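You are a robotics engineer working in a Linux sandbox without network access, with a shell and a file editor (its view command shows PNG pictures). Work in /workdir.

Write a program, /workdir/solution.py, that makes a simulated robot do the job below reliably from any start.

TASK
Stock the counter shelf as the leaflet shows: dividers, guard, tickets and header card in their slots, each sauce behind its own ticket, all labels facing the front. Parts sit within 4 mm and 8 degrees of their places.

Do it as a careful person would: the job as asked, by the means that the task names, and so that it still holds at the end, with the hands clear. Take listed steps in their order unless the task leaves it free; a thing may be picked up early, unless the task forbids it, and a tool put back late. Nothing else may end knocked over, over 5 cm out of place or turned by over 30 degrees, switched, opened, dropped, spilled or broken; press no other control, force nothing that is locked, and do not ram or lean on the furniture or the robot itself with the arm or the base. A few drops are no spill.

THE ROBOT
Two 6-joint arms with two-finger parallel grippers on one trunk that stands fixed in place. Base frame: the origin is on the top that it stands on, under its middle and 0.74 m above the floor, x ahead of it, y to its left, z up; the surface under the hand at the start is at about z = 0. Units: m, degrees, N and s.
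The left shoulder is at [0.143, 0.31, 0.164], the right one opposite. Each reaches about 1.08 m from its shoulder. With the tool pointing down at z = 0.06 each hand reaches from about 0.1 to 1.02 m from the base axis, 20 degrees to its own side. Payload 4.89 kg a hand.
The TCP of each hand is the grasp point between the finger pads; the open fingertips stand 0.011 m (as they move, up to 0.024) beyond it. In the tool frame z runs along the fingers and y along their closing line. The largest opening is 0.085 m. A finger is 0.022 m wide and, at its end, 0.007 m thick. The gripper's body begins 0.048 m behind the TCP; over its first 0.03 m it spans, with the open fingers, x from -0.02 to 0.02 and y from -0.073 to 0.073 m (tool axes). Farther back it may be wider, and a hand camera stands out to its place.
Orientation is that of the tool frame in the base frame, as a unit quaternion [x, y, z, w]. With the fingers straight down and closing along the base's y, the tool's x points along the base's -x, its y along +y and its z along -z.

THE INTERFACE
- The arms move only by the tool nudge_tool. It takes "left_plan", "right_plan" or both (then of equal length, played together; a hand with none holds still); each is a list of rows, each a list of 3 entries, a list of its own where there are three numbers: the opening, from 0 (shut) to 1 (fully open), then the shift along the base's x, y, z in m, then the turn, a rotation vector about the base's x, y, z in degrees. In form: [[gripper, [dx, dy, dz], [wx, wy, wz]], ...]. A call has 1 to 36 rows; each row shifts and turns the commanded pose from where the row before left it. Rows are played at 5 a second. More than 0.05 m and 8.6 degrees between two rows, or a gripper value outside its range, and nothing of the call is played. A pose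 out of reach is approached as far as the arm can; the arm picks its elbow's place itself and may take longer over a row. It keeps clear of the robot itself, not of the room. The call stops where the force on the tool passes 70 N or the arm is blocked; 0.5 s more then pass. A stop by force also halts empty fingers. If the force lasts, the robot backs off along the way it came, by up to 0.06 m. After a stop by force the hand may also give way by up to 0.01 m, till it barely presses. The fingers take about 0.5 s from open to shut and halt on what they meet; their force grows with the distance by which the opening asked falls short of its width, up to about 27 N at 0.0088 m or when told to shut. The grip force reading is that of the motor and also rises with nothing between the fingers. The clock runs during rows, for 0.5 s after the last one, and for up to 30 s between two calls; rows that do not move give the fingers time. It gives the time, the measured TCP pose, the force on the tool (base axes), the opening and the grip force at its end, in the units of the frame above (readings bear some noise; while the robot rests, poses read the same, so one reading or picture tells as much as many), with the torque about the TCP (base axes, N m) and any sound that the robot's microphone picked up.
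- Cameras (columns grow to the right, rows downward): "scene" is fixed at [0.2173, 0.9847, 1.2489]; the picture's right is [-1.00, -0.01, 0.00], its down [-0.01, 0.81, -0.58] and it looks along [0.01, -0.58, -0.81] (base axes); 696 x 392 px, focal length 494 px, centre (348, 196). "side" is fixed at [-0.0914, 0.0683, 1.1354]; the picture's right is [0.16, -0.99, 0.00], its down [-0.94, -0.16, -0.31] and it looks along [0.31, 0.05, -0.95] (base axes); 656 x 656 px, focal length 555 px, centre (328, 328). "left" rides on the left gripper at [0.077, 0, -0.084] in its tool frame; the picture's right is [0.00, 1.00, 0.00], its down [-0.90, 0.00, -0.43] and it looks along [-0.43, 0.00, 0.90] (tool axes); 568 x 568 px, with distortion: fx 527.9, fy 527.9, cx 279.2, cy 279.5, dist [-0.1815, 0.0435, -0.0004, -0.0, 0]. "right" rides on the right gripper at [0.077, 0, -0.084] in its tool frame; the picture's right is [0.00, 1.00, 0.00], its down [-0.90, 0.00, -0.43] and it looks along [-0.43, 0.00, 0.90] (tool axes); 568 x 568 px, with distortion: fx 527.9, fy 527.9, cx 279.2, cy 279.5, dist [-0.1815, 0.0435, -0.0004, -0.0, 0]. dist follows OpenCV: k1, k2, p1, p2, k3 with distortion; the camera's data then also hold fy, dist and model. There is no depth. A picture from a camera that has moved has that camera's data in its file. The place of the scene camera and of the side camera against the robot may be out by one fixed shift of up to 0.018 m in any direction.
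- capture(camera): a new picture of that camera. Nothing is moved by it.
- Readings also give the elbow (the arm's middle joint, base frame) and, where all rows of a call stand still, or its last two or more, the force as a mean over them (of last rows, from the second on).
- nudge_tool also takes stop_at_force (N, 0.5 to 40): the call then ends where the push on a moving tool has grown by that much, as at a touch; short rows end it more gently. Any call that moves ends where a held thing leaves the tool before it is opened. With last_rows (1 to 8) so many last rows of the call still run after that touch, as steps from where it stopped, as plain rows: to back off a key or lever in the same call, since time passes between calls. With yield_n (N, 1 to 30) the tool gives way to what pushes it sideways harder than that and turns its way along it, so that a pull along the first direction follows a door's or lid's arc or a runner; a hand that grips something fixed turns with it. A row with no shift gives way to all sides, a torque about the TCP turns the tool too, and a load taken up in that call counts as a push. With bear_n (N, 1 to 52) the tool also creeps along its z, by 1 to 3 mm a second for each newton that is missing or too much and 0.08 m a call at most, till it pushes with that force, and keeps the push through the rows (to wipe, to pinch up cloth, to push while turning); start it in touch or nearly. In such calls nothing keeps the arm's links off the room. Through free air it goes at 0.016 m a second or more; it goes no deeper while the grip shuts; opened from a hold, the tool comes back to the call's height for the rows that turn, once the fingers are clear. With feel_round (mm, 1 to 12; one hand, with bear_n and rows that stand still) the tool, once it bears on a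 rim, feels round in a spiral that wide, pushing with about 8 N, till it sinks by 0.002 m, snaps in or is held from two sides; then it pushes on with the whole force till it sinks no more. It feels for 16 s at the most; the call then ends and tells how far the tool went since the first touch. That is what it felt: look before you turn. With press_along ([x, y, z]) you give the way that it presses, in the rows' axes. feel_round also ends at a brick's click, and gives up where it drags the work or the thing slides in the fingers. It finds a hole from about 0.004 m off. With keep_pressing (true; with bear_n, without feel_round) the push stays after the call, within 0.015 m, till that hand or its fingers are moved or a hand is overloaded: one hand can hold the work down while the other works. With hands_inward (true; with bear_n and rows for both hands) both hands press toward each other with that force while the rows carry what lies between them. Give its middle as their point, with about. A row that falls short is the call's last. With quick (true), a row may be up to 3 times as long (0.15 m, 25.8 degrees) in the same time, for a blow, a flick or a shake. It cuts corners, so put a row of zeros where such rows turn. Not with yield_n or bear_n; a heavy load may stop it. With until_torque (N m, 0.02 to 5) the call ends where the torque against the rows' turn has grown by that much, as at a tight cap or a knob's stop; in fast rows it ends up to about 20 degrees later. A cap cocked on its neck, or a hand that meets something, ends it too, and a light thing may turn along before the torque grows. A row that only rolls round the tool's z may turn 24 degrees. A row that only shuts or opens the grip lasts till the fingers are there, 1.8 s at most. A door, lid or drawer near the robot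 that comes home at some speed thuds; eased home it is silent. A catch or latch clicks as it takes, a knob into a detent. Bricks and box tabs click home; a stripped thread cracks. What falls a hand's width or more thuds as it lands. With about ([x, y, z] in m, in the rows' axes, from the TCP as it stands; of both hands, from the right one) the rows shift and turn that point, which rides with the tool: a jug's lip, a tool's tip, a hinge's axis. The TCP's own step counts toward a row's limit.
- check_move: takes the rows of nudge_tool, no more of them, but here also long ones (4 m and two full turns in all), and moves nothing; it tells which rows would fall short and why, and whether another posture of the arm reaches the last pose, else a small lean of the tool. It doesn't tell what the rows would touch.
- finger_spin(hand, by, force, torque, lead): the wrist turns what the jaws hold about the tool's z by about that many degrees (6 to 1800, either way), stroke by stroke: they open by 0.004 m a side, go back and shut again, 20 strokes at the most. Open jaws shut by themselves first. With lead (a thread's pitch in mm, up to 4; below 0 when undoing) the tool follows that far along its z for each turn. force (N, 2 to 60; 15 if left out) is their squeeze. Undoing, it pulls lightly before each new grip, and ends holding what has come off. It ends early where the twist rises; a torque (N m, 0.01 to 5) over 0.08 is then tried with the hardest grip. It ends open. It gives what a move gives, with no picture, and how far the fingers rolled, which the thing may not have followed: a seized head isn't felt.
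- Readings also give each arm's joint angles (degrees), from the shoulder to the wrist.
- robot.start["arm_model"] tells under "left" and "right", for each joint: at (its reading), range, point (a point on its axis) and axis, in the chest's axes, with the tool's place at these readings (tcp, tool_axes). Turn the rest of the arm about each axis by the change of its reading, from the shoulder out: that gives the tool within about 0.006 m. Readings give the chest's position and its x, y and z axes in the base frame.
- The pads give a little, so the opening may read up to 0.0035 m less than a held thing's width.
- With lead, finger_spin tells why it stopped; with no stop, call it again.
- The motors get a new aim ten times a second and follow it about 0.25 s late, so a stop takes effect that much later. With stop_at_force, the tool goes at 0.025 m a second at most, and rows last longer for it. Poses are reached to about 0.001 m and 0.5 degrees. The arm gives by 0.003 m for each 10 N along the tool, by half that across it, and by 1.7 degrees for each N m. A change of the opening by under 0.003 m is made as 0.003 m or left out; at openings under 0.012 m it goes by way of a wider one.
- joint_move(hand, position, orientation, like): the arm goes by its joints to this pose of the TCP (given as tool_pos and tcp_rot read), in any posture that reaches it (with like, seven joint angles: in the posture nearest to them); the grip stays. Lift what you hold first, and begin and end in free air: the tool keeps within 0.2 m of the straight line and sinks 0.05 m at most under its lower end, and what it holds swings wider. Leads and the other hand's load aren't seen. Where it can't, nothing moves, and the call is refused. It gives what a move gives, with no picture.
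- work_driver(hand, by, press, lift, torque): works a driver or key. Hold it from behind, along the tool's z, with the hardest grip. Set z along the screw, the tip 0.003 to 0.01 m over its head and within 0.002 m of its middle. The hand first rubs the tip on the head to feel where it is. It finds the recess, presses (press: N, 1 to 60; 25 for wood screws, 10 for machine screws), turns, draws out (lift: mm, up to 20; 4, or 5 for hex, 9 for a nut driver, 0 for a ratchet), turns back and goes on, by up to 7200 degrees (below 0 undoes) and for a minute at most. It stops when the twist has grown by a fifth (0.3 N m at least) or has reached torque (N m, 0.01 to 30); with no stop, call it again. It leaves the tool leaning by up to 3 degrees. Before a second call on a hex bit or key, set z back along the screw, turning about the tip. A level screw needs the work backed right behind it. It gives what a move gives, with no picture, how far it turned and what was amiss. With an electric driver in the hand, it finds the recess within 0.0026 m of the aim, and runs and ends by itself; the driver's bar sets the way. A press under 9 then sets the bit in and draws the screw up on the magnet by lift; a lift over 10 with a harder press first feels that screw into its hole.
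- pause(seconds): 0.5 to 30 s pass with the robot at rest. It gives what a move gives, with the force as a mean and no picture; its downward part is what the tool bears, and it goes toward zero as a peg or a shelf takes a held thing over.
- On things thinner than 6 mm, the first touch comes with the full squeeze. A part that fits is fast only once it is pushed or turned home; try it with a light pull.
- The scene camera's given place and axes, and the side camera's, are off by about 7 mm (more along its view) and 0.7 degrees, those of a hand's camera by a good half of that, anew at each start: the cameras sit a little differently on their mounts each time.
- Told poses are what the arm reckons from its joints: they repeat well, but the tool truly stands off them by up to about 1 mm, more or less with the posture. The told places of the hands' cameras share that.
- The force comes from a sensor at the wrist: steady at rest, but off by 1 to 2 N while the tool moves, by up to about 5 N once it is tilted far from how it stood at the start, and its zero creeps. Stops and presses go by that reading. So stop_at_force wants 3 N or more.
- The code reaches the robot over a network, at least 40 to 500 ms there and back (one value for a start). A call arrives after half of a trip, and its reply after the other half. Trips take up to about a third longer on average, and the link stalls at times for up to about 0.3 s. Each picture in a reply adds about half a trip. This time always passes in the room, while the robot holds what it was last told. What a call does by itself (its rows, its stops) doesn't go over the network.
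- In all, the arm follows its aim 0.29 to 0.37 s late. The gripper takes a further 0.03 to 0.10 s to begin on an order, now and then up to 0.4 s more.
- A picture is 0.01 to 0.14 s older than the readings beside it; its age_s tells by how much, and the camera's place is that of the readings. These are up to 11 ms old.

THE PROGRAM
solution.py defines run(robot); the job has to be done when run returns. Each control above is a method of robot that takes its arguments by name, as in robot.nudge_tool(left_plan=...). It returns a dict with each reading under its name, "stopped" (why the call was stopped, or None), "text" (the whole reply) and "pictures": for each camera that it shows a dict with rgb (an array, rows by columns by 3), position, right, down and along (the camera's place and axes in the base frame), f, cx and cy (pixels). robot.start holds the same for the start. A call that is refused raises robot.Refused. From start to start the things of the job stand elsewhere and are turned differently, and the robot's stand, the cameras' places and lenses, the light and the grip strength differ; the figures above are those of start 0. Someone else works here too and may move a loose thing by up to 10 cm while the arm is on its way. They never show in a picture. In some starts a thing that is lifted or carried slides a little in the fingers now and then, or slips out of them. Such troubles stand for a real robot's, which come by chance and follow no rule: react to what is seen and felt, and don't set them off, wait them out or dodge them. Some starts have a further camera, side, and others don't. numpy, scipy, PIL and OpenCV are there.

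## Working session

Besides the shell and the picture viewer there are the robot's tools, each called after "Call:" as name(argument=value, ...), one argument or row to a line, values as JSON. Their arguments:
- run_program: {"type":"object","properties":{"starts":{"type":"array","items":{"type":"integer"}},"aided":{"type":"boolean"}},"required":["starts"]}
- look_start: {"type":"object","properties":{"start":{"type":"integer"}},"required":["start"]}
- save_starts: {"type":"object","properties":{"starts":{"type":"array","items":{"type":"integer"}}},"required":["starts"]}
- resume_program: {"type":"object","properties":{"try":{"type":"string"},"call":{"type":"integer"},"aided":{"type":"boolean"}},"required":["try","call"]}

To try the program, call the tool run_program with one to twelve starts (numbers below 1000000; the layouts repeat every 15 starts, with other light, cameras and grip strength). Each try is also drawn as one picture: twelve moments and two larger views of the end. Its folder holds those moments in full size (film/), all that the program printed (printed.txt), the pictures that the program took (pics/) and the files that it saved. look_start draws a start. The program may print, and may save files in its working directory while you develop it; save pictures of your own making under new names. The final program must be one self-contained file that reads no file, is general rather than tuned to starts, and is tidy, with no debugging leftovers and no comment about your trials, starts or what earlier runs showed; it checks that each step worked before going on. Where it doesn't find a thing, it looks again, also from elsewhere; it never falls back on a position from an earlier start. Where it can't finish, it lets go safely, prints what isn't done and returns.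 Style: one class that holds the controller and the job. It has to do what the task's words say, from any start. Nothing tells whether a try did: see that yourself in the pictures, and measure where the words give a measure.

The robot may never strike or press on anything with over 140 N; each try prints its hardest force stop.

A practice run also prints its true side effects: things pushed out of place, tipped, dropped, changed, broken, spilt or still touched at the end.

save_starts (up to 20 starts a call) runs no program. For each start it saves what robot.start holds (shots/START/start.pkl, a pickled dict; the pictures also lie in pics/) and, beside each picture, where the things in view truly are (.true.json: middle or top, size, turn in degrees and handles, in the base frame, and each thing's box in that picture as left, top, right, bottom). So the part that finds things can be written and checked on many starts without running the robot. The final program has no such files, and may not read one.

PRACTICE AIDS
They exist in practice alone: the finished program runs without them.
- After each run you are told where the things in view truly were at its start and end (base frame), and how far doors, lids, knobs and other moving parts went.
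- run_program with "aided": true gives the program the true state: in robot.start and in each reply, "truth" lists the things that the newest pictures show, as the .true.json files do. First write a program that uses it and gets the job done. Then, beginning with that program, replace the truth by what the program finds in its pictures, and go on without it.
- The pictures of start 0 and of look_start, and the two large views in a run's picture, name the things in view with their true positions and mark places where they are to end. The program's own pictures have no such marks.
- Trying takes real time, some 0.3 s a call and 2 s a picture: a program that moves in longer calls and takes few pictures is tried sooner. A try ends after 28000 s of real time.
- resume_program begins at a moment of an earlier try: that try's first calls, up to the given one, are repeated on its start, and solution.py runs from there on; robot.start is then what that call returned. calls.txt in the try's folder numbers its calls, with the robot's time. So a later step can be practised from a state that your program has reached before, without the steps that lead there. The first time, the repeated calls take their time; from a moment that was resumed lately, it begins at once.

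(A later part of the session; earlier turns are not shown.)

```bash
cd /workdir; cat src/00_head.py src/10_geometry.py src/20_robot.py src/30_things.py
```

```text
"""Stock the counter shelf: dividers, guard, header card, price tickets and eight sauces."""
from functools import lru_cache
from itertools import chain, islice, permutations, product
from types import SimpleNamespace

import cv2
import numpy as np
from scipy.spatial.transform import Rotation
# ---------------------------------------------------------------- geometry (mm, degrees)

UP = np.array([0.0, 0.0, 1.0])


def unit(v):
    return v / np.maximum(np.sqrt(dot(v, v)), 1e-9)[..., None]


def dot(a, b):
    return np.einsum('...i,...i->...', a, b)


def wrap(angle):
    return (angle + 180.0) % 360.0 - 180.0


def shift(x=0.0, y=0.0, z=0.0):
    pose = np.eye(4)
    pose[:3, 3] = x, y, z
    return pose


def turn(x=0.0, y=0.0, z=0.0):
    pose = np.eye(4)
    pose[:3, :3] = Rotation.from_rotvec([x, y, z], degrees=True).as_matrix()
    return pose


def stand(x, y, yaw, z=0.0):
    return shift(x, y, z) @ turn(z=yaw)


def twist(v):
    return shift(*v[:3]) @ turn(*v[3:])


def untwist(pose):
    return np.r_[pose[:3, 3], Rotation.from_matrix(pose[:3, :3]).as_rotvec(degrees=True)]


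def invert(pose):
    return np.linalg.inv(pose)


def apply(pose, points):
    return np.asarray(points, float) @ pose[:3, :3].T + pose[:3, 3]


def yaw_of(pose):
    return np.degrees(np.arctan2(pose[1, 0] - pose[0, 1], pose[0, 0] + pose[1, 1]))


def upright(pose):
    return pose[2, 2] > 0.9


def step_between(a, b):
    """Shift and rotation vector, both in base axes, that lead from pose a to pose b."""
    return b[:3, 3] - a[:3, 3], Rotation.from_matrix(b[:3, :3] @ a[:3, :3].T).as_rotvec(degrees=True)


def line(a, b, step=5.0, angle=3.0):
    """Poses along the straight way from a (left out) to b."""
    move, spin = step_between(a, b)
    count = int(max(np.linalg.norm(move) / step, np.linalg.norm(spin) / angle)) + 1
    share = np.arange(1, count + 1)[:, None] / count
    poses = np.tile(np.eye(4), (count, 1, 1))
    poses[:, :3, :3] = Rotation.from_rotvec(share * spin, degrees=True).as_matrix() @ a[:3, :3]
    poses[:, :3, 3] = a[:3, 3] + share * move
    return poses


def box(x0, x1, y0, y1, z0, z1):
    return np.sort(np.array([[x0, y0, z0], [x1, y1, z1]], float), axis=0)


def box_distance(points, boxes):
    """Signed distance of points (..., 3) from the nearest of some boxes (n, 2, 3)."""
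    flat = np.ascontiguousarray(np.reshape(points, (-1, 3)).T)[:, None]
    low, high = np.ascontiguousarray(boxes.transpose(1, 2, 0))[..., None]
    over = np.maximum(low - flat, flat - high)
    return (np.sqrt((np.maximum(over, 0) ** 2).sum(0)) + np.minimum(over.max(0), 0)).min(0).reshape(points.shape[:-1])


def segment_distance(points, a, b):
    way = b - a
    off = points - a
    off = off - np.clip(dot(off, way) / np.maximum(dot(way, way), 1e-9), 0, 1)[..., None] * way
    return np.sqrt(dot(off, off))


DOWN = turn(y=180)
# ---------------------------------------------------------------- the robot's build

HANDS = ('left', 'right')
OTHER = {'left': 'right', 'right': 'left'}
SIDE = {'left': -1.0, 'right': 1.0}
SHOULDER = {'left': np.array([60.0, 420.0, 164.0]), 'right': np.array([60.0, -420.0, 164.0])}
FOOT, UPPER_ARM, FOREARM, OFFSET, WRIST, TOOL = 101.0, 425.0, 392.0, 134.0, 100.0, 242.0
JOINT_LOW = np.array([-166.0, -90.0, 14.0, -55.0, 20.0, -171.0])
JOINT_HIGH = np.array([166.0, 105.0, 157.5, 250.0, 160.0, 171.0])
HIGH = np.array([-12.0, 72.0])
PARKED = np.array([100.0, -15.0, 40.0, 25.0, 90.0, 0.0])
FULL_OPENING = 85.2
CAMERA_SLANT = 25.4
CAMERA = shift(77, 0, -84) @ turn(y=-CAMERA_SLANT)
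MAST = [((0, 0, 40), (0, 0, 41), 52), ((-13, 0, 102), (-250, 0, 1020), 32), ((-112, -10, 850), (-100, 20, 1140), 55)]


def joints_for(hand, poses):
    """Joint angles (..., 6) for tool poses; not a number where the arm does not reach."""
    side, along = SIDE[hand], poses[..., :3, 2]
    wrist = poses[..., :3, 3] - TOOL * along - SHOULDER[hand]
    with np.errstate(invalid='ignore', divide='ignore'):
        skew = np.arcsin(OFFSET / np.hypot(wrist[..., 0], wrist[..., 1]))
        heading = np.arctan2(wrist[..., 1], wrist[..., 0]) - side * skew
        out = np.stack([np.cos(heading), np.sin(heading), 0 * heading], -1)
        across = side * np.cross(UP, out)
        link = unit(side * np.cross(along, across))
        end = wrist - WRIST * link
        reach, rise = dot(end, out), end[..., 2]
        elbow = np.arccos((reach ** 2 + rise ** 2 - UPPER_ARM ** 2 - FOREARM ** 2) / (2 * UPPER_ARM * FOREARM))
        lean = np.arctan2(reach, rise) - np.arctan2(FOREARM * np.sin(elbow), UPPER_ARM + FOREARM * np.cos(elbow))
        pitch = lean + elbow + np.arctan2(link[..., 2], dot(link, out))
        sway = np.arccos(np.clip(dot(along, across), -1, 1))
        roll = side * np.arctan2(dot(poses[..., :3, 1], link), -dot(poses[..., :3, 0], link))
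    angles = np.degrees(np.stack([side * heading, lean, elbow, pitch, sway, roll], -1))
    angles[..., 0] = wrap(angles[..., 0])
    return angles


def skeleton(hand, joints):
    """Elbow, wrist, the arm's sideways direction and the tool pose for joint angles (..., 6)."""
    side = SIDE[hand]
    heading, lean, elbow, pitch, sway, roll = np.moveaxis(np.radians(joints), -1, 0)[..., None]
    out = np.concatenate([np.cos(heading), side * np.sin(heading), 0 * heading], -1)
    across = side * np.cross(UP, out)
    upper, fore, link = (np.sin(a) * out + np.cos(a) * UP
                         for a in (lean, lean + elbow, lean + elbow - pitch + np.pi / 2))
    along = np.cos(sway) * across + np.sin(sway) * side * np.cross(across, link)
    ahead = -np.cos(roll) * link - side * np.sin(roll) * np.cross(along, link)
    middle = SHOULDER[hand] + UPPER_ARM * upper
    wrist = middle + FOREARM * fore
    poses = np.zeros(out.shape[:-1] + (4, 4))
    poses[..., :3, :] = np.stack([ahead, np.cross(along, ahead), along,
                                  wrist + OFFSET * across + WRIST * link + TOOL * along], -1)
    poses[..., 3, 3] = 1
    return middle, wrist, across, poses


def arm_capsules(hand, joints):
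    """Ends and radius of foot, shoulder, upper arm, forearm, wrist links and gripper body."""
    middle, wrist, across, poses = skeleton(hand, joints)
    shoulder = SHOULDER[hand] + 0 * middle
    tip, along = poses[..., :3, 3], poses[..., :3, 2]
    return [(shoulder - 130 * UP, shoulder - 129 * UP, FOOT),
            (shoulder, shoulder + 31 * across, 81),
            (shoulder + 136 * across, shoulder + 137 * across, 87),
            (shoulder + 138 * across, middle + 130 * across, 62),
            (middle, wrist, 68),
            (wrist, wrist + OFFSET * across, 56),
            (wrist + OFFSET * across, tip - TOOL * along, 49),
            (tip - TOOL * along, tip - 136 * along, 39)]


def tip_depth(opening):
    """How far the fingertips stand beyond the tool's point."""
    return np.sqrt(57.5 ** 2 - (opening / 2 - 5.7) ** 2) - 33.0


@lru_cache(maxsize=None)
def hand_spheres(opening):
    """Spheres (x, y, z, radius) in the tool frame that stand for fingers, palm and camera."""
    half, tip, share = opening / 2, tip_depth(opening), opening / FULL_OPENING
    knuckle = np.array([half + 25, tip - 51])
    crank = np.array([57 + 5 * share, -65 - 23 * share])
    finger = [(half + 3.5, tip - 3.5, 3.5, 8)] + [(half + 6.5, tip - back, 6.5, 5.5) for back in (12, 22, 33)]
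    finger += [(half + 8, tip - 45, 7, 12), (half + 17, tip - 47, 6, 7)]
    finger += [(*(knuckle + t * (crank - knuckle)), 6.5, 8) for t in (0, 0.33, 0.67, 1)]
    spheres = [(sx * x, sy * y, z, r) for y, z, r, x in finger for sx in (-1, 1) for sy in (-1, 1)]
    spheres += [(0, y, -72, 22) for y in (-12, 12)] + [(0, y, -88, 22) for y in (-24, 24)]
    spheres += [(x, y, -112, 14) for x, y in ((24, 0), (17, 19), (17, -19), (-17, 19), (-17, -19))]
    spheres += [(-44, y, z, 13) for y in (-7, 7) for z in (-94, -113)]
    spheres += [(80, 0, -100, 19), (54, 0, -114, 9)]
    return np.array(spheres, float)


def arm_spheres(hand, joints):
    """Spheres (..., 33, 4) along an arm: 4 for its base, 17 for the long links, then the wrist."""
    spheres = [np.concatenate([a + share * (b - a), np.full(a.shape[:-1] + (1,), radius)], -1)
               for (a, b, radius), count in zip(arm_capsules(hand, joints), (1, 2, 1, 9, 8, 4, 3, 5))
               for share in np.linspace(0, 1, count)]
    return np.stack(spheres, -2)


def carry(poses, spheres):
    """Spheres of the tool frame, for each of some tool poses, in the base frame."""
    centres = spheres[:, :3] @ np.swapaxes(poses[..., :3, :3], -1, -2) + poses[..., None, :3, 3]
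    return np.concatenate([centres, np.broadcast_to(spheres[:, 3:], centres.shape[:-1] + (1,))], -1)


def raised(joints, share):
    """The posture that lies this share of the way up to the high one, with the tool turned the same."""
    lean, elbow = share * (HIGH - joints[1:3])
    return joints + [0, lean, elbow, lean + elbow, 0, 0]


def joint_line(a, b, step=2.5):
    return np.linspace(a, b, int(np.abs(b - a).max() / step) + 2)[1:]


def gaze(target, yaw, slant, distance):
    """The tool pose whose camera looks at a point along a yaw, so far off the vertical."""
    eye = shift(*target) @ turn(z=yaw) @ turn(y=-slant) @ DOWN @ shift(z=-distance)
    return eye @ invert(CAMERA)


def paced(hand, joints):
    """Tool poses, one a row, along a way of postures; the pace eases at each of its bends."""
    joints = joints[np.r_[True, np.abs(np.diff(joints, axis=0)).max(1) > 1e-6]]
    steps, poses = np.diff(joints, axis=0), skeleton(hand, joints)[3]
    spins = np.einsum('nij,nij->n', poses[1:, :3, :3], poses[:-1, :3, :3])
    effort = np.max([np.linalg.norm(np.diff(poses[:, :3, 3], axis=0), axis=1) / 38, np.abs(steps).max(1, initial=0) / 6,
                     np.degrees(np.arccos(np.clip((spins - 1) / 2, -1, 1))) / 7], 0)
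    spent = np.r_[0, np.cumsum(effort)]
    bends = np.flatnonzero(dot(unit(steps[1:]), unit(steps[:-1])) < 0.9) + 1
    marks = spent[np.r_[0, bends, -1]]
    times = []
    for begin, end in zip(marks, marks[1:]):
        count = int(end - begin) + 4
        pace = np.minimum(np.minimum(np.arange(count), np.arange(count)[::-1]) * 0.4 + 0.2, 1)
        times.extend(begin + (end - begin) * np.cumsum(pace) / pace.sum())
    return skeleton(hand, np.transpose([np.interp(times, spent, column) for column in joints.T]))[3]
# ---------------------------------------------------------------- the things of the job
# Every thing has its origin in the middle of its foot. Plates, jars and the leaflet show their
# front toward their own -y; the shelf's x runs from its front to its back.

LANES = (114.0, 38.0, -38.0, -114.0)
SHELF_INSIDE = 152.0
SHELF = np.array(
    [box(-71.2, 66.3, -152, 152, 0, 50), box(-77.6, -71.2, -152, 152, 0, 60), box(66.3, 78.2, -156, 156, 0, 150.3),
     box(-107.2, -77.6, -156, 156, 0, 8), box(-101.3, -97.3, -156, 156, 8, 28),
     box(66.3, 70.4, -105.6, 105.6, 150.3, 166), box(74.3, 78.2, -105.6, 105.6, 150.3, 166)]
    + [box(x, x + 7.5, max(y - 36, -152) if y > -100 else -152, y + 36 if y < 100 else 152, 50, 60)
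       for x in (-66.6, 58.7) for y in LANES]
    + [box(-107.2, -101.3, max(y - 8.6, -156), min(y + 8.6, 156), 8, 28) for y in (-152, -76, 0, 76, 152)]
    + [part for s in (-1, 1) for part in (box(-77.6, 66.3, s * 152, s * 156, 0, 100.3),
                                          box(70.4, 74.3, s * 101.4, s * 105.6, 150.3, 166),
                                          box(-11, 11, s * 156, s * 178, 0, 3))])
HOLDERS = ([('divider', 45, y, 0, 40) for y in (99, 147, 195)] + [('guard', 0, 0, 0, 100), ('header', 0, 45, 0, 68)]
           + [('ticket', x, y, -90, 21) for y in (105, 183) for x in (-135, -73.5)])
RACK = np.array(
    [box(-153, 153, -22, 217, 0, 8)]
    + [box(x + s * 1.5, x + s * 5.5, y - half, y + half, 8, 18) if yaw else
       box(x - half, x + half, y + s * 2, y + s * 6, 8, 18) for _, x, y, yaw, half in HOLDERS for s in (-1, 1)])
TRAY = np.array([box(-125, 125, -125, 125, 0, 4)]
                + [part for s in (-1, 1) for part in (box(-125, 125, s * 122, s * 125, 4, 30),
                                                      box(s * 122, s * 125, -122, 122, 4, 30))])
LEAFLET = np.array([box(-210, 210, 0, 3, 3, 300)])
LEAFLET_LEAN = turn(x=-30)
LEAFLET_DRAWINGS = [[(81, 99), (187, 99), (187, 35), (81, 35), (81, 99)],
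                    [(-61, 34), (41, 19), (60, 38), (61, 92)], [(-41, 107), (-24, 127), (42, 116)],
                    [(-194, 176), (-92, 160), (-73, 184), (-74, 233), (-175, 247)]]
LEAFLET_LANES = [[(x, 0, z) for z in (62, 82)] for x in (95, 121.3, 147.7, 174)]
# Round the shelf, the arms keep out of the room behind the counter and off the tops beside it.
BEYOND = np.array([box(405, 2000, -2000, 2000, 0, 2000), box(-2000, 2000, 600, 2000, 0, 290),
                   box(-2000, 2000, -600, -2000, 0, 290)])
FIXTURES = {'shelf': SHELF, 'rack': RACK, 'tray': TRAY, 'leaflet': LEAFLET}
# What each is sought by: its parts, the turns to try, and the share of its edges that must match.
SOUGHT = {'shelf': ([('shelf', np.eye(4))], np.arange(-20, 21, 2), 0.6),
          'rack': ([('rack', np.eye(4))] + [(kind, stand(x, y, yaw, 8)) for kind, x, y, yaw, _ in HOLDERS],
                   np.arange(-44, 45, 2), 0.38),
          'tray': ([('tray', np.eye(4))], np.arange(-44, 45, 2), 0.33),
          'leaflet': ([('leaflet', LEAFLET_LEAN)], np.arange(-120, -59, 2), 0.52)}

# Length, thickness, height and radius of the upper corners.
PLATES = {'divider': (131, 3, 48, 7), 'guard': (302, 3, 27, 7), 'header': (200, 3, 75, 0.1), 'ticket': (56, 1.6, 40, 0.1)}
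# Outline as (height, radius) from the foot up, and the heights of the rings that show as edges.
SQUAT = ([(0, 22), (4, 25.9), (54, 25.9), (61, 22.7), (63.8, 22.7), (63.9, 25.1), (79, 25.1), (80, 24.3)], (7.7, 49.5, 64, 79.5))
JARS = {'peanut': SQUAT, 'sesame': SQUAT,
        'hot pot': ([(0, 22), (4, 25.6), (69, 25.6), (76, 22), (79.6, 22), (79.7, 24.6), (95, 24.6), (96, 23.8)],
                    (7.9, 65.4, 79.8, 95.3)),
        'oyster': ([(0, 21.6), (23, 21.6), (25, 20.3), (50, 27), (100, 27), (107, 24.7), (117.3, 20.5), (118, 19.5)],
                   (11.5, 19.6, 50, 100.3, 117.3))}
SAUCES = tuple(JARS)
# Labels as patches, one over the other: from and to which angle off the front, foot, top, colour.
LABELS = {'peanut': [(0, 360, 7, 48, (110, 58, 25)), (119, 241, 10, 45, (225, 210, 170)), (123, 176, 12, 43, (195, 182, 148)),
                     (189, 230, 27, 40, (135, 128, 105)), (-25, 25, 41, 46, (150, 100, 70)), (-38, 38, 28, 40, (170, 130, 98)),
                     (-44, 44, 22, 25, (140, 88, 58)), (-60, 60, 7, 17, (150, 110, 58))],
          'sesame': [(0, 360, 7, 48, (65, 125, 95)), (119, 241, 10, 45, (215, 195, 155)), (123, 176, 21, 43, (185, 168, 135)),
                     (189, 230, 27, 40, (135, 125, 105)), (-24, 24, 42, 46, (130, 165, 130)), (-40, 40, 28, 40, (160, 180, 145)),
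                     (-46, 46, 21, 25, (110, 150, 120)), (-14, 14, 9, 16, (185, 185, 140)),
                     (52, 67, 7, 48, (100, 125, 90)), (-67, -52, 7, 48, (100, 125, 90))],
< truncated lines 303-311 >
...PATCHES = [((-26, -12, -11, 26), range(3, 23, 2)), ((-26, -24.5, -23, -21.5, 21.5, 23, 24.5, 26), (29, 31, 33, 35, 37)),
                  ((-21, -19, -17), (18, 19, 20)), ((-21, -19, -17), (8, 9, 10))]
# The colours of the last three on each sauce's ticket, as logarithms against the ground.
TICKET_COLOURS = {'peanut': [(-0.45, -0.77, -0.08), (-0.05, -0.04, 0.73), (-0.42, -0.72, -0.04)],
                  'sesame': [(-0.94, -0.47, 0.39), (-0.83, -0.45, 0.36), (-0.84, -0.3, 0.52)],
                  'hot pot': [(-0.35, -0.92, -0.15), (-0.27, -0.77, -0.06), (0.04, 0.06, 0.9)],
                  'oyster': [(-1.1, -0.82, 0.48), (-0.06, -0.05, 0.76), (-0.94, -0.93, 0.02)]}

# How far below its top the fingertips reach on a plate, or the pads bear on a jar.
GRIP_DEPTH = {'divider': 26, 'guard': 13.5, 'header': 40, 'ticket': 12, 'peanut': 8, 'sesame': 8, 'hot pot': 8, 'oyster': 20}
GRIP_OFFSETS = {'divider': (0, -15, 15, -30, 30), 'guard': (0, -20, 20, -38, 38), 'header': (0, -25, 25, -50, 50),
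                'ticket': (0, -8, 8, -16, 16)}
# How far above its place a thing is clear of every rim round it.
RIM = {'divider': 10, 'guard': 50, 'header': 16, 'ticket': 20, **dict.fromkeys(SAUCES, 48)}
# How far a thing is first lifted, how far above its rim it is looked at, and how far it may slide down in the fingers.
LIFT, HOVER, SLIDE = 20, 25, 11
# How far apart the hands wait when one is to take a thing over from the other.
APART = 140
# The tilts in which a dropped thing may come to rest, each with the heights of what may bear it:
# the counter, the rack, its ribs, the shelf's floor and its combs.
PLATE_RESTS = {0: (0, 8, 18, 50, 60), 28: (8, 18), 55: (8, 18), 75: (0, 8, 18), 90: (0, 8, 18, 50)}
JAR_RESTS = {0: (2, 50), 70: (2,), 90: (2, 50)}
# How deep a plate sits in its slot.
SLOT = {'divider': 10, 'guard': 10, 'header': 16, 'ticket': 16}
# The steps of the leaflet. The guard waits for the header, which stands close by it in the rack.
STEPS = [('divider', 'header'), ('guard',), tuple(sauce + ' ticket' for sauce in SAUCES), SAUCES[::-1]]


def places_for(lanes):
    """The places in the shelf's frame, by the name of what belongs there, for sauces in these lanes."""
    places = {'divider': [stand(0, y, 0, 50) for y in (76, 0, -76)],
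              'header': [stand(72.35, 0, -90, 150.3)], 'guard': [stand(-68.7, 0, -90, 50)]}
    for sauce, y in zip(lanes, LANES):
        places[sauce + ' ticket'] = [stand(-102.7, y, -90, 8)]
        places[sauce] = [stand(x, y, -90, 50) for x in (29, -29)]
    return places


def crease_samples(boxes):
    """Points and directions along those edges of a set of boxes that are real creases."""
    points, ways = [], []
    for (low, high), axis, a, b in product(boxes, range(3), (0, 1), (0, 1)):
        count = int(np.clip((high - low)[axis] / 6, 2, 30))
        share = np.roll(np.c_[(np.arange(count) + 0.5) / count, np.full(count, a), np.full(count, b)], axis, 1)
        points.append(low + share * (high - low))
        ways.append(np.tile(np.eye(3)[axis], (count, 1)))
    points, ways = np.concatenate(points), np.concatenate(ways)
    filled = 0
    for a, b in product((-0.3, 0.3), repeat=2):
        probe = points + a * np.roll(ways, 1, 1) + b * np.roll(ways, 2, 1)
        filled = filled + ((box_distance(probe, boxes) < 0) | (probe[:, 2] < 0))
    crease = filled % 2 == 1
    points, first = np.unique(points[crease].round(2), axis=0, return_index=True)
    return points, ways[crease][first]


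def stroke_samples(strokes):
    """Points and directions along lines drawn on the plane y = 0."""
    points, ways = [], []
    for stroke in strokes:
        corners = np.insert(np.array(stroke, float), 1, 0, 1)
        for a, b in zip(corners, corners[1:]):
            inner = np.linspace(a, b, int(np.linalg.norm(b - a) / 4) + 3)[1:-1]
            points.append(inner)
            ways.append(np.tile(unit(b - a), (len(inner), 1)))
    return np.concatenate(points), np.concatenate(ways)


@lru_cache(maxsize=None)
def fixture_samples(kind):
    if kind == 'leaflet':
        return stroke_samples(LEAFLET_DRAWINGS + [[(-210, 3), (210, 3), (210, 300), (-210, 300), (-210, 3)]])
    return crease_samples(FIXTURES[kind])


@lru_cache(maxsize=None)
def plate_rim(kind):
    """Points round a plate's middle plane, and the outward directions there."""
    length, _, height, radius = PLATES[kind]
    corners = [(length / 2 - radius, height - radius, radius), (radius - length / 2, height - radius, radius),
               (0.1 - length / 2, 0.1, 0.1), (length / 2 - 0.1, 0.1, 0.1)]
    rim = []
    for quarter, (x, z, r) in enumerate(corners):
        for angle in np.radians(90 * quarter + np.linspace(0, 90, 7)):
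            out = np.array([np.cos(angle), 0, np.sin(angle)])
            rim.append(np.r_[np.array([x, 0, z]) + r * out, out, r > 1])
        x, z, r = corners[(quarter + 1) % 4]
        start, end = rim[-1][:3], np.array([x, 0, z]) + r * out
        count = int(np.clip(np.linalg.norm(end - start) / 2.5, 10, 24))
        rim += [np.r_[point, out, 1] for point in np.linspace(start, end, count + 2)[1:-1]]
    rim = np.array(rim)
    return rim[:, :3], rim[:, 3:6], rim[:, 6] > 0


def plate_samples(kind, eye):
    half = PLATES[kind][1] / 2
    rim, out, smooth = plate_rim(kind)
    along = np.cross([0, 1, 0], out)
    facing = dot(eye - rim, out) > 0
    points, ways = [], []
    for side in (-half, half):
        shown = smooth & (facing | (eye[1] * np.sign(side) > half))
        points.append(rim[shown] + [0, side, 0])
        ways.append(along[shown])
    for end in rim[facing != np.roll(facing, 1)]:
        points.append(end + np.outer([-0.4, -0.2, 0, 0.2, 0.4], [0, half, 0]))
        ways.append(np.tile([0.0, 1.0, 0.0], (5, 1)))
    return np.concatenate(points), np.concatenate(ways)


def jar_samples(kind, eye):
    outline, rings = JARS[kind]
    heights, radii = np.transpose(outline)
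    angle = np.radians(np.arange(0, 360, 7.5))
    out = np.c_[np.cos(angle), np.sin(angle), 0 * angle]
    points, ways = [], []
    for height in rings:
        ring = np.interp(height, heights, radii) * out + height * UP
        facing = dot(unit(eye - ring), out) > 0.1
        top = height == rings[-1] and eye[2] > height
        points.append(ring[facing | top])
        ways.append(np.cross(UP, out)[facing | top])
    for (z0, r0), (z1, r1) in zip(outline, outline[1:]):
        slope = (r1 - r0) / (z1 - z0)
        for z in np.arange(z0 + 2, z1 - 1, 3.0):
            radius = r0 + slope * (z - z0)
            cosine = (radius + slope * (eye[2] - z)) / max(np.hypot(*eye[:2]), 1e-6)
            if abs(cosine) < 0.9:
                angle = np.arctan2(eye[1], eye[0]) + np.array([-1, 1]) * np.arccos(cosine)
                side = np.c_[np.cos(angle), np.sin(angle), 0 * angle]
                points.append(radius * side + z * UP)
                ways.append(unit(slope * side + UP))
    return np.concatenate(points), np.concatenate(ways)


def edge_samples(kind, eye):
    """Points and directions of a thing's edges, as far as they face an eye given in its own frame."""
    if kind in PLATES:
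        return plate_samples(kind, eye)
    if kind in JARS:
        return jar_samples(kind, eye)
    points, ways = fixture_samples(kind)
    shown = ~hides(kind, points, eye)
    return points[shown], ways[shown]


def size_of(kind):
    """Length, thickness and height of a plate or jar."""
    if kind in PLATES:
        return np.array(PLATES[kind][:3], float)
    height, radius = np.max(JARS[kind][0], axis=0)
    return np.array([2 * radius, 2 * radius, height])


def boxes_of(kind):
    if kind in FIXTURES:
        return FIXTURES[kind]
    length, thickness, height = size_of(kind)
    return box(-length / 2, length / 2, -thickness / 2, thickness / 2, 0, height)[None]


@lru_cache(maxsize=None)
def bounds_of(kind):
    """Middle and radius of a ball round a thing."""
    low, high = boxes_of(kind).min((0, 1)), boxes_of(kind).max((0, 1))
    return (low + high) / 2, np.linalg.norm(high - low) / 2


def hides(kind, points, eye, grow=-0.2):
    """Which of the points the thing hides from the eye; all in the thing's frame."""
    way = eye - points
    way = np.where(np.abs(way) < 1e-9, 1e-9, way)
    boxes = boxes_of(kind)
    enter, leave = 0.0, 1.0
    for k in range(3):
        a, b = ((boxes[:, end, k, None] + more - points[:, k]) / way[:, k] for end, more in ((0, -grow), (1, grow)))
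        enter, leave = np.maximum(enter, np.minimum(a, b)), np.minimum(leave, np.maximum(a, b))
    if kind in JARS:
        flat, level = points[:, :2], way[:, :2]
        nearest = flat + np.clip(-dot(flat, level) / dot(level, level), enter[0], leave[0])[:, None] * level
        return (leave > enter)[0] & (dot(nearest, nearest) < (boxes[0, 1, 0] + grow) ** 2)
    return (leave > enter).any(0)


def distance_to(thing, points):
    """Signed distance of points in the base frame from a thing."""
    local = apply(invert(thing.pose), points)
    if thing.kind in JARS:
        local = np.stack([np.hypot(local[..., 0], local[..., 1]), 0 * local[..., 0], local[..., 2]], -1)
    return box_distance(local, boxes_of(thing.kind))


@lru_cache(maxsize=None)
def thing_spheres(kind):
    """Spheres that fill a jar, or that line a plate's rim."""
    length, thickness, height = size_of(kind)
    if kind in JARS:
        foot = [(21 * np.cos(a), 21 * np.sin(a), 4, 4) for a in np.arange(10) * np.pi / 5]
        return np.array(foot + [(0, 0, z, length / 2) for z in np.linspace(length / 2, height - length / 2, 4)])
    rim = [(x, 0, z) for x in np.linspace(-length / 2, length / 2, int(length / 14) + 1) for z in (0, height)]
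    rim += [(x, 0, z) for x in (-length / 2, length / 2) for z in np.linspace(0, height, 5)[1:-1]]
    return np.c_[rim, np.full(len(rim), thickness / 2)]


def grasps_of(kind):
    """Tool poses in a thing's frame that hold it well, and how much each is to be avoided."""
    if kind == 'rack':
        grasps = [stand(x, y, yaw, 10.5) @ shift(x=share * (half - 14)) @ turn(z=flip) @ DOWN @ shift(z=-tip_depth(12))
                  for _, x, y, yaw, half in HOLDERS[:5] for share in (-1, -0.5, 0, 0.5, 1) for flip in (0, 180)]
        return np.array(grasps), np.linalg.norm(np.array(grasps)[:, :3, 3] - bounds_of(kind)[0], axis=1) / 30
    length, width, height = size_of(kind)
    grasps, costs = [], []
    if kind in PLATES:
        for offset, tilt, flip in product(GRIP_OFFSETS[kind], range(-45, 46, 9), (0, 180)):
            tip = height - GRIP_DEPTH[kind] + 11 * abs(np.sin(np.radians(tilt)))
            grasps.append(shift(offset, 0, tip) @ turn(y=tilt) @ turn(z=flip) @ DOWN @ shift(z=-tip_depth(width)))
            costs.append(abs(tilt) / 5 + 25 * abs(offset) / length)
    else:
        for yaw, tilt in product(range(0, 360, 10), (-30, -20, -10, 0, 10, 20, 30, 45)):
            middle = shift(z=height - GRIP_DEPTH[kind])
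            grasps.append(middle @ turn(z=yaw) @ turn(y=tilt) @ DOWN @ shift(z=11 - tip_depth(width)))
            costs.append(abs(tilt) / 5)
    hands = carry(np.array(grasps), hand_spheres(opening_for(kind)))
    clear = (distance_to(new_thing(kind, np.eye(4)), hands[..., :3]) > hands[..., 3] + 2).all(1)
    return np.array(grasps)[clear], np.array(costs)[clear]


def pinches_of(kind):
    """Tool poses in a fallen thing's frame that take it from the side and leave its top free for the other hand."""
    length, thickness, height = size_of(kind)
    if kind in JARS:
        spots = [stand(0, 0, yaw, height - GRIP_DEPTH[kind] - 36) @ turn(x=90 + tilt) @ turn(z=roll) @ shift(z=4)
                 for yaw, tilt, roll in product(range(0, 360, 15), (-24, -12, 0, 12, 24), (90, -90))]
    else:
        offsets, rolls = ((0,), (90, -90)) if kind == 'ticket' else (np.linspace(14 - length / 2, length / 2 - 14, 11), (0, 180))
        spots = [stand(offset, 0, yaw, height / 2) @ turn(x=90) @ turn(z=roll) @ shift(z=thickness / 2 - 3)
                 for offset, yaw, roll in product(offsets, (0, 180), rolls)]
    return np.array(spots) @ shift(z=-tip_depth(width_in(kind, spots[0])))


def is_pinch(grasp):
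    return abs(grasp[2, 2]) < 0.55


def width_in(kind, grasp):
    """How wide a plate or jar is between the fingers."""
    return size_of(kind)[np.abs(grasp[:3, 1]).argmax()]


def hands_apart(kind, pinch, grasps):
    """The gap between a hand that pinches a thing and one that takes it over with each of some grasps."""
    giver = carry(pinch, hand_spheres(opening_for(kind, pinch)))
    taker = carry(grasps, hand_spheres(opening_for(kind)))[:, :, None]
    return (np.linalg.norm(taker[..., :3] - giver[:, :3], axis=-1) - taker[..., 3] - giver[:, 3]).min((1, 2))


def squared(grasp):
    """A grasp as it is once the pads have closed: the thing upright between them and in their middle."""
    across = unit(grasp[:3, 1] * [abs(grasp[0, 1]) > 0.05, 1, 0])
    along = unit(grasp[:3, 2] - dot(grasp[:3, 2], across) * across)
    square = np.eye(4)
    square[:3] = np.c_[np.cross(across, along), across, along, grasp[:3, 3] - dot(grasp[:3, 3], across) * across]
    return square


def opening_for(kind, grasp=DOWN):
    """The opening with which the fingers go round a thing."""
    if kind in PLATES:
        return round(width_in(kind, grasp)) + 8 if is_pinch(grasp) else 14
    return 25 if kind == 'rack' else round(size_of(kind)[1]) + 12


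def resting(kind, tilt, level):
    """The pose of a thing that is tipped over by an angle and bears on a level, with its middle over the origin."""
    _, thickness, height = size_of(kind)
    rise = (height * np.cos(np.radians(tilt)) + thickness * np.sin(np.radians(tilt))) / 2
    return shift(z=level + rise) @ turn(x=tilt) @ shift(z=-height / 2)


def new_thing(kind, pose):
    """A thing, with where it was taken from and where it was last before a mishap."""
    return SimpleNamespace(kind=kind, pose=pose, name=kind, source=None, last=None, done=False)


def hover_over(kind, goal):
    """Where a thing is held, above its place, while it is looked at."""
    return shift(z=RIM[kind] + HOVER) @ goal @ shift(x=-7 * (kind == 'divider'))


def sinks_into(thing, others):
    """Whether a thing would lie partly within the counter or one of some others."""
    spheres = carry(thing.pose, thing_spheres(thing.kind))
    gaps = [spheres[:, 2]] + [distance_to(other, spheres[:, :3]) for other in others if other is not thing]
    return np.maximum(spheres[:, 3] - np.min(gaps, 0), 0).mean() > (3 if thing.kind in JARS else 1)


def stands_at(thing, pose):
    return np.linalg.norm((thing.pose - pose)[:3, 3]) < 22


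def stands_on(fixture, thing):
    """Whether a plate or jar is within the outline of a fixture."""
    foot, corners = apply(invert(fixture.pose), thing.pose[:3, 3])[:2], boxes_of(fixture.kind)[..., :2]
    return thing.kind not in FIXTURES and (foot > corners.min((0, 1))).all() and (foot < corners.max((0, 1))).all()
```

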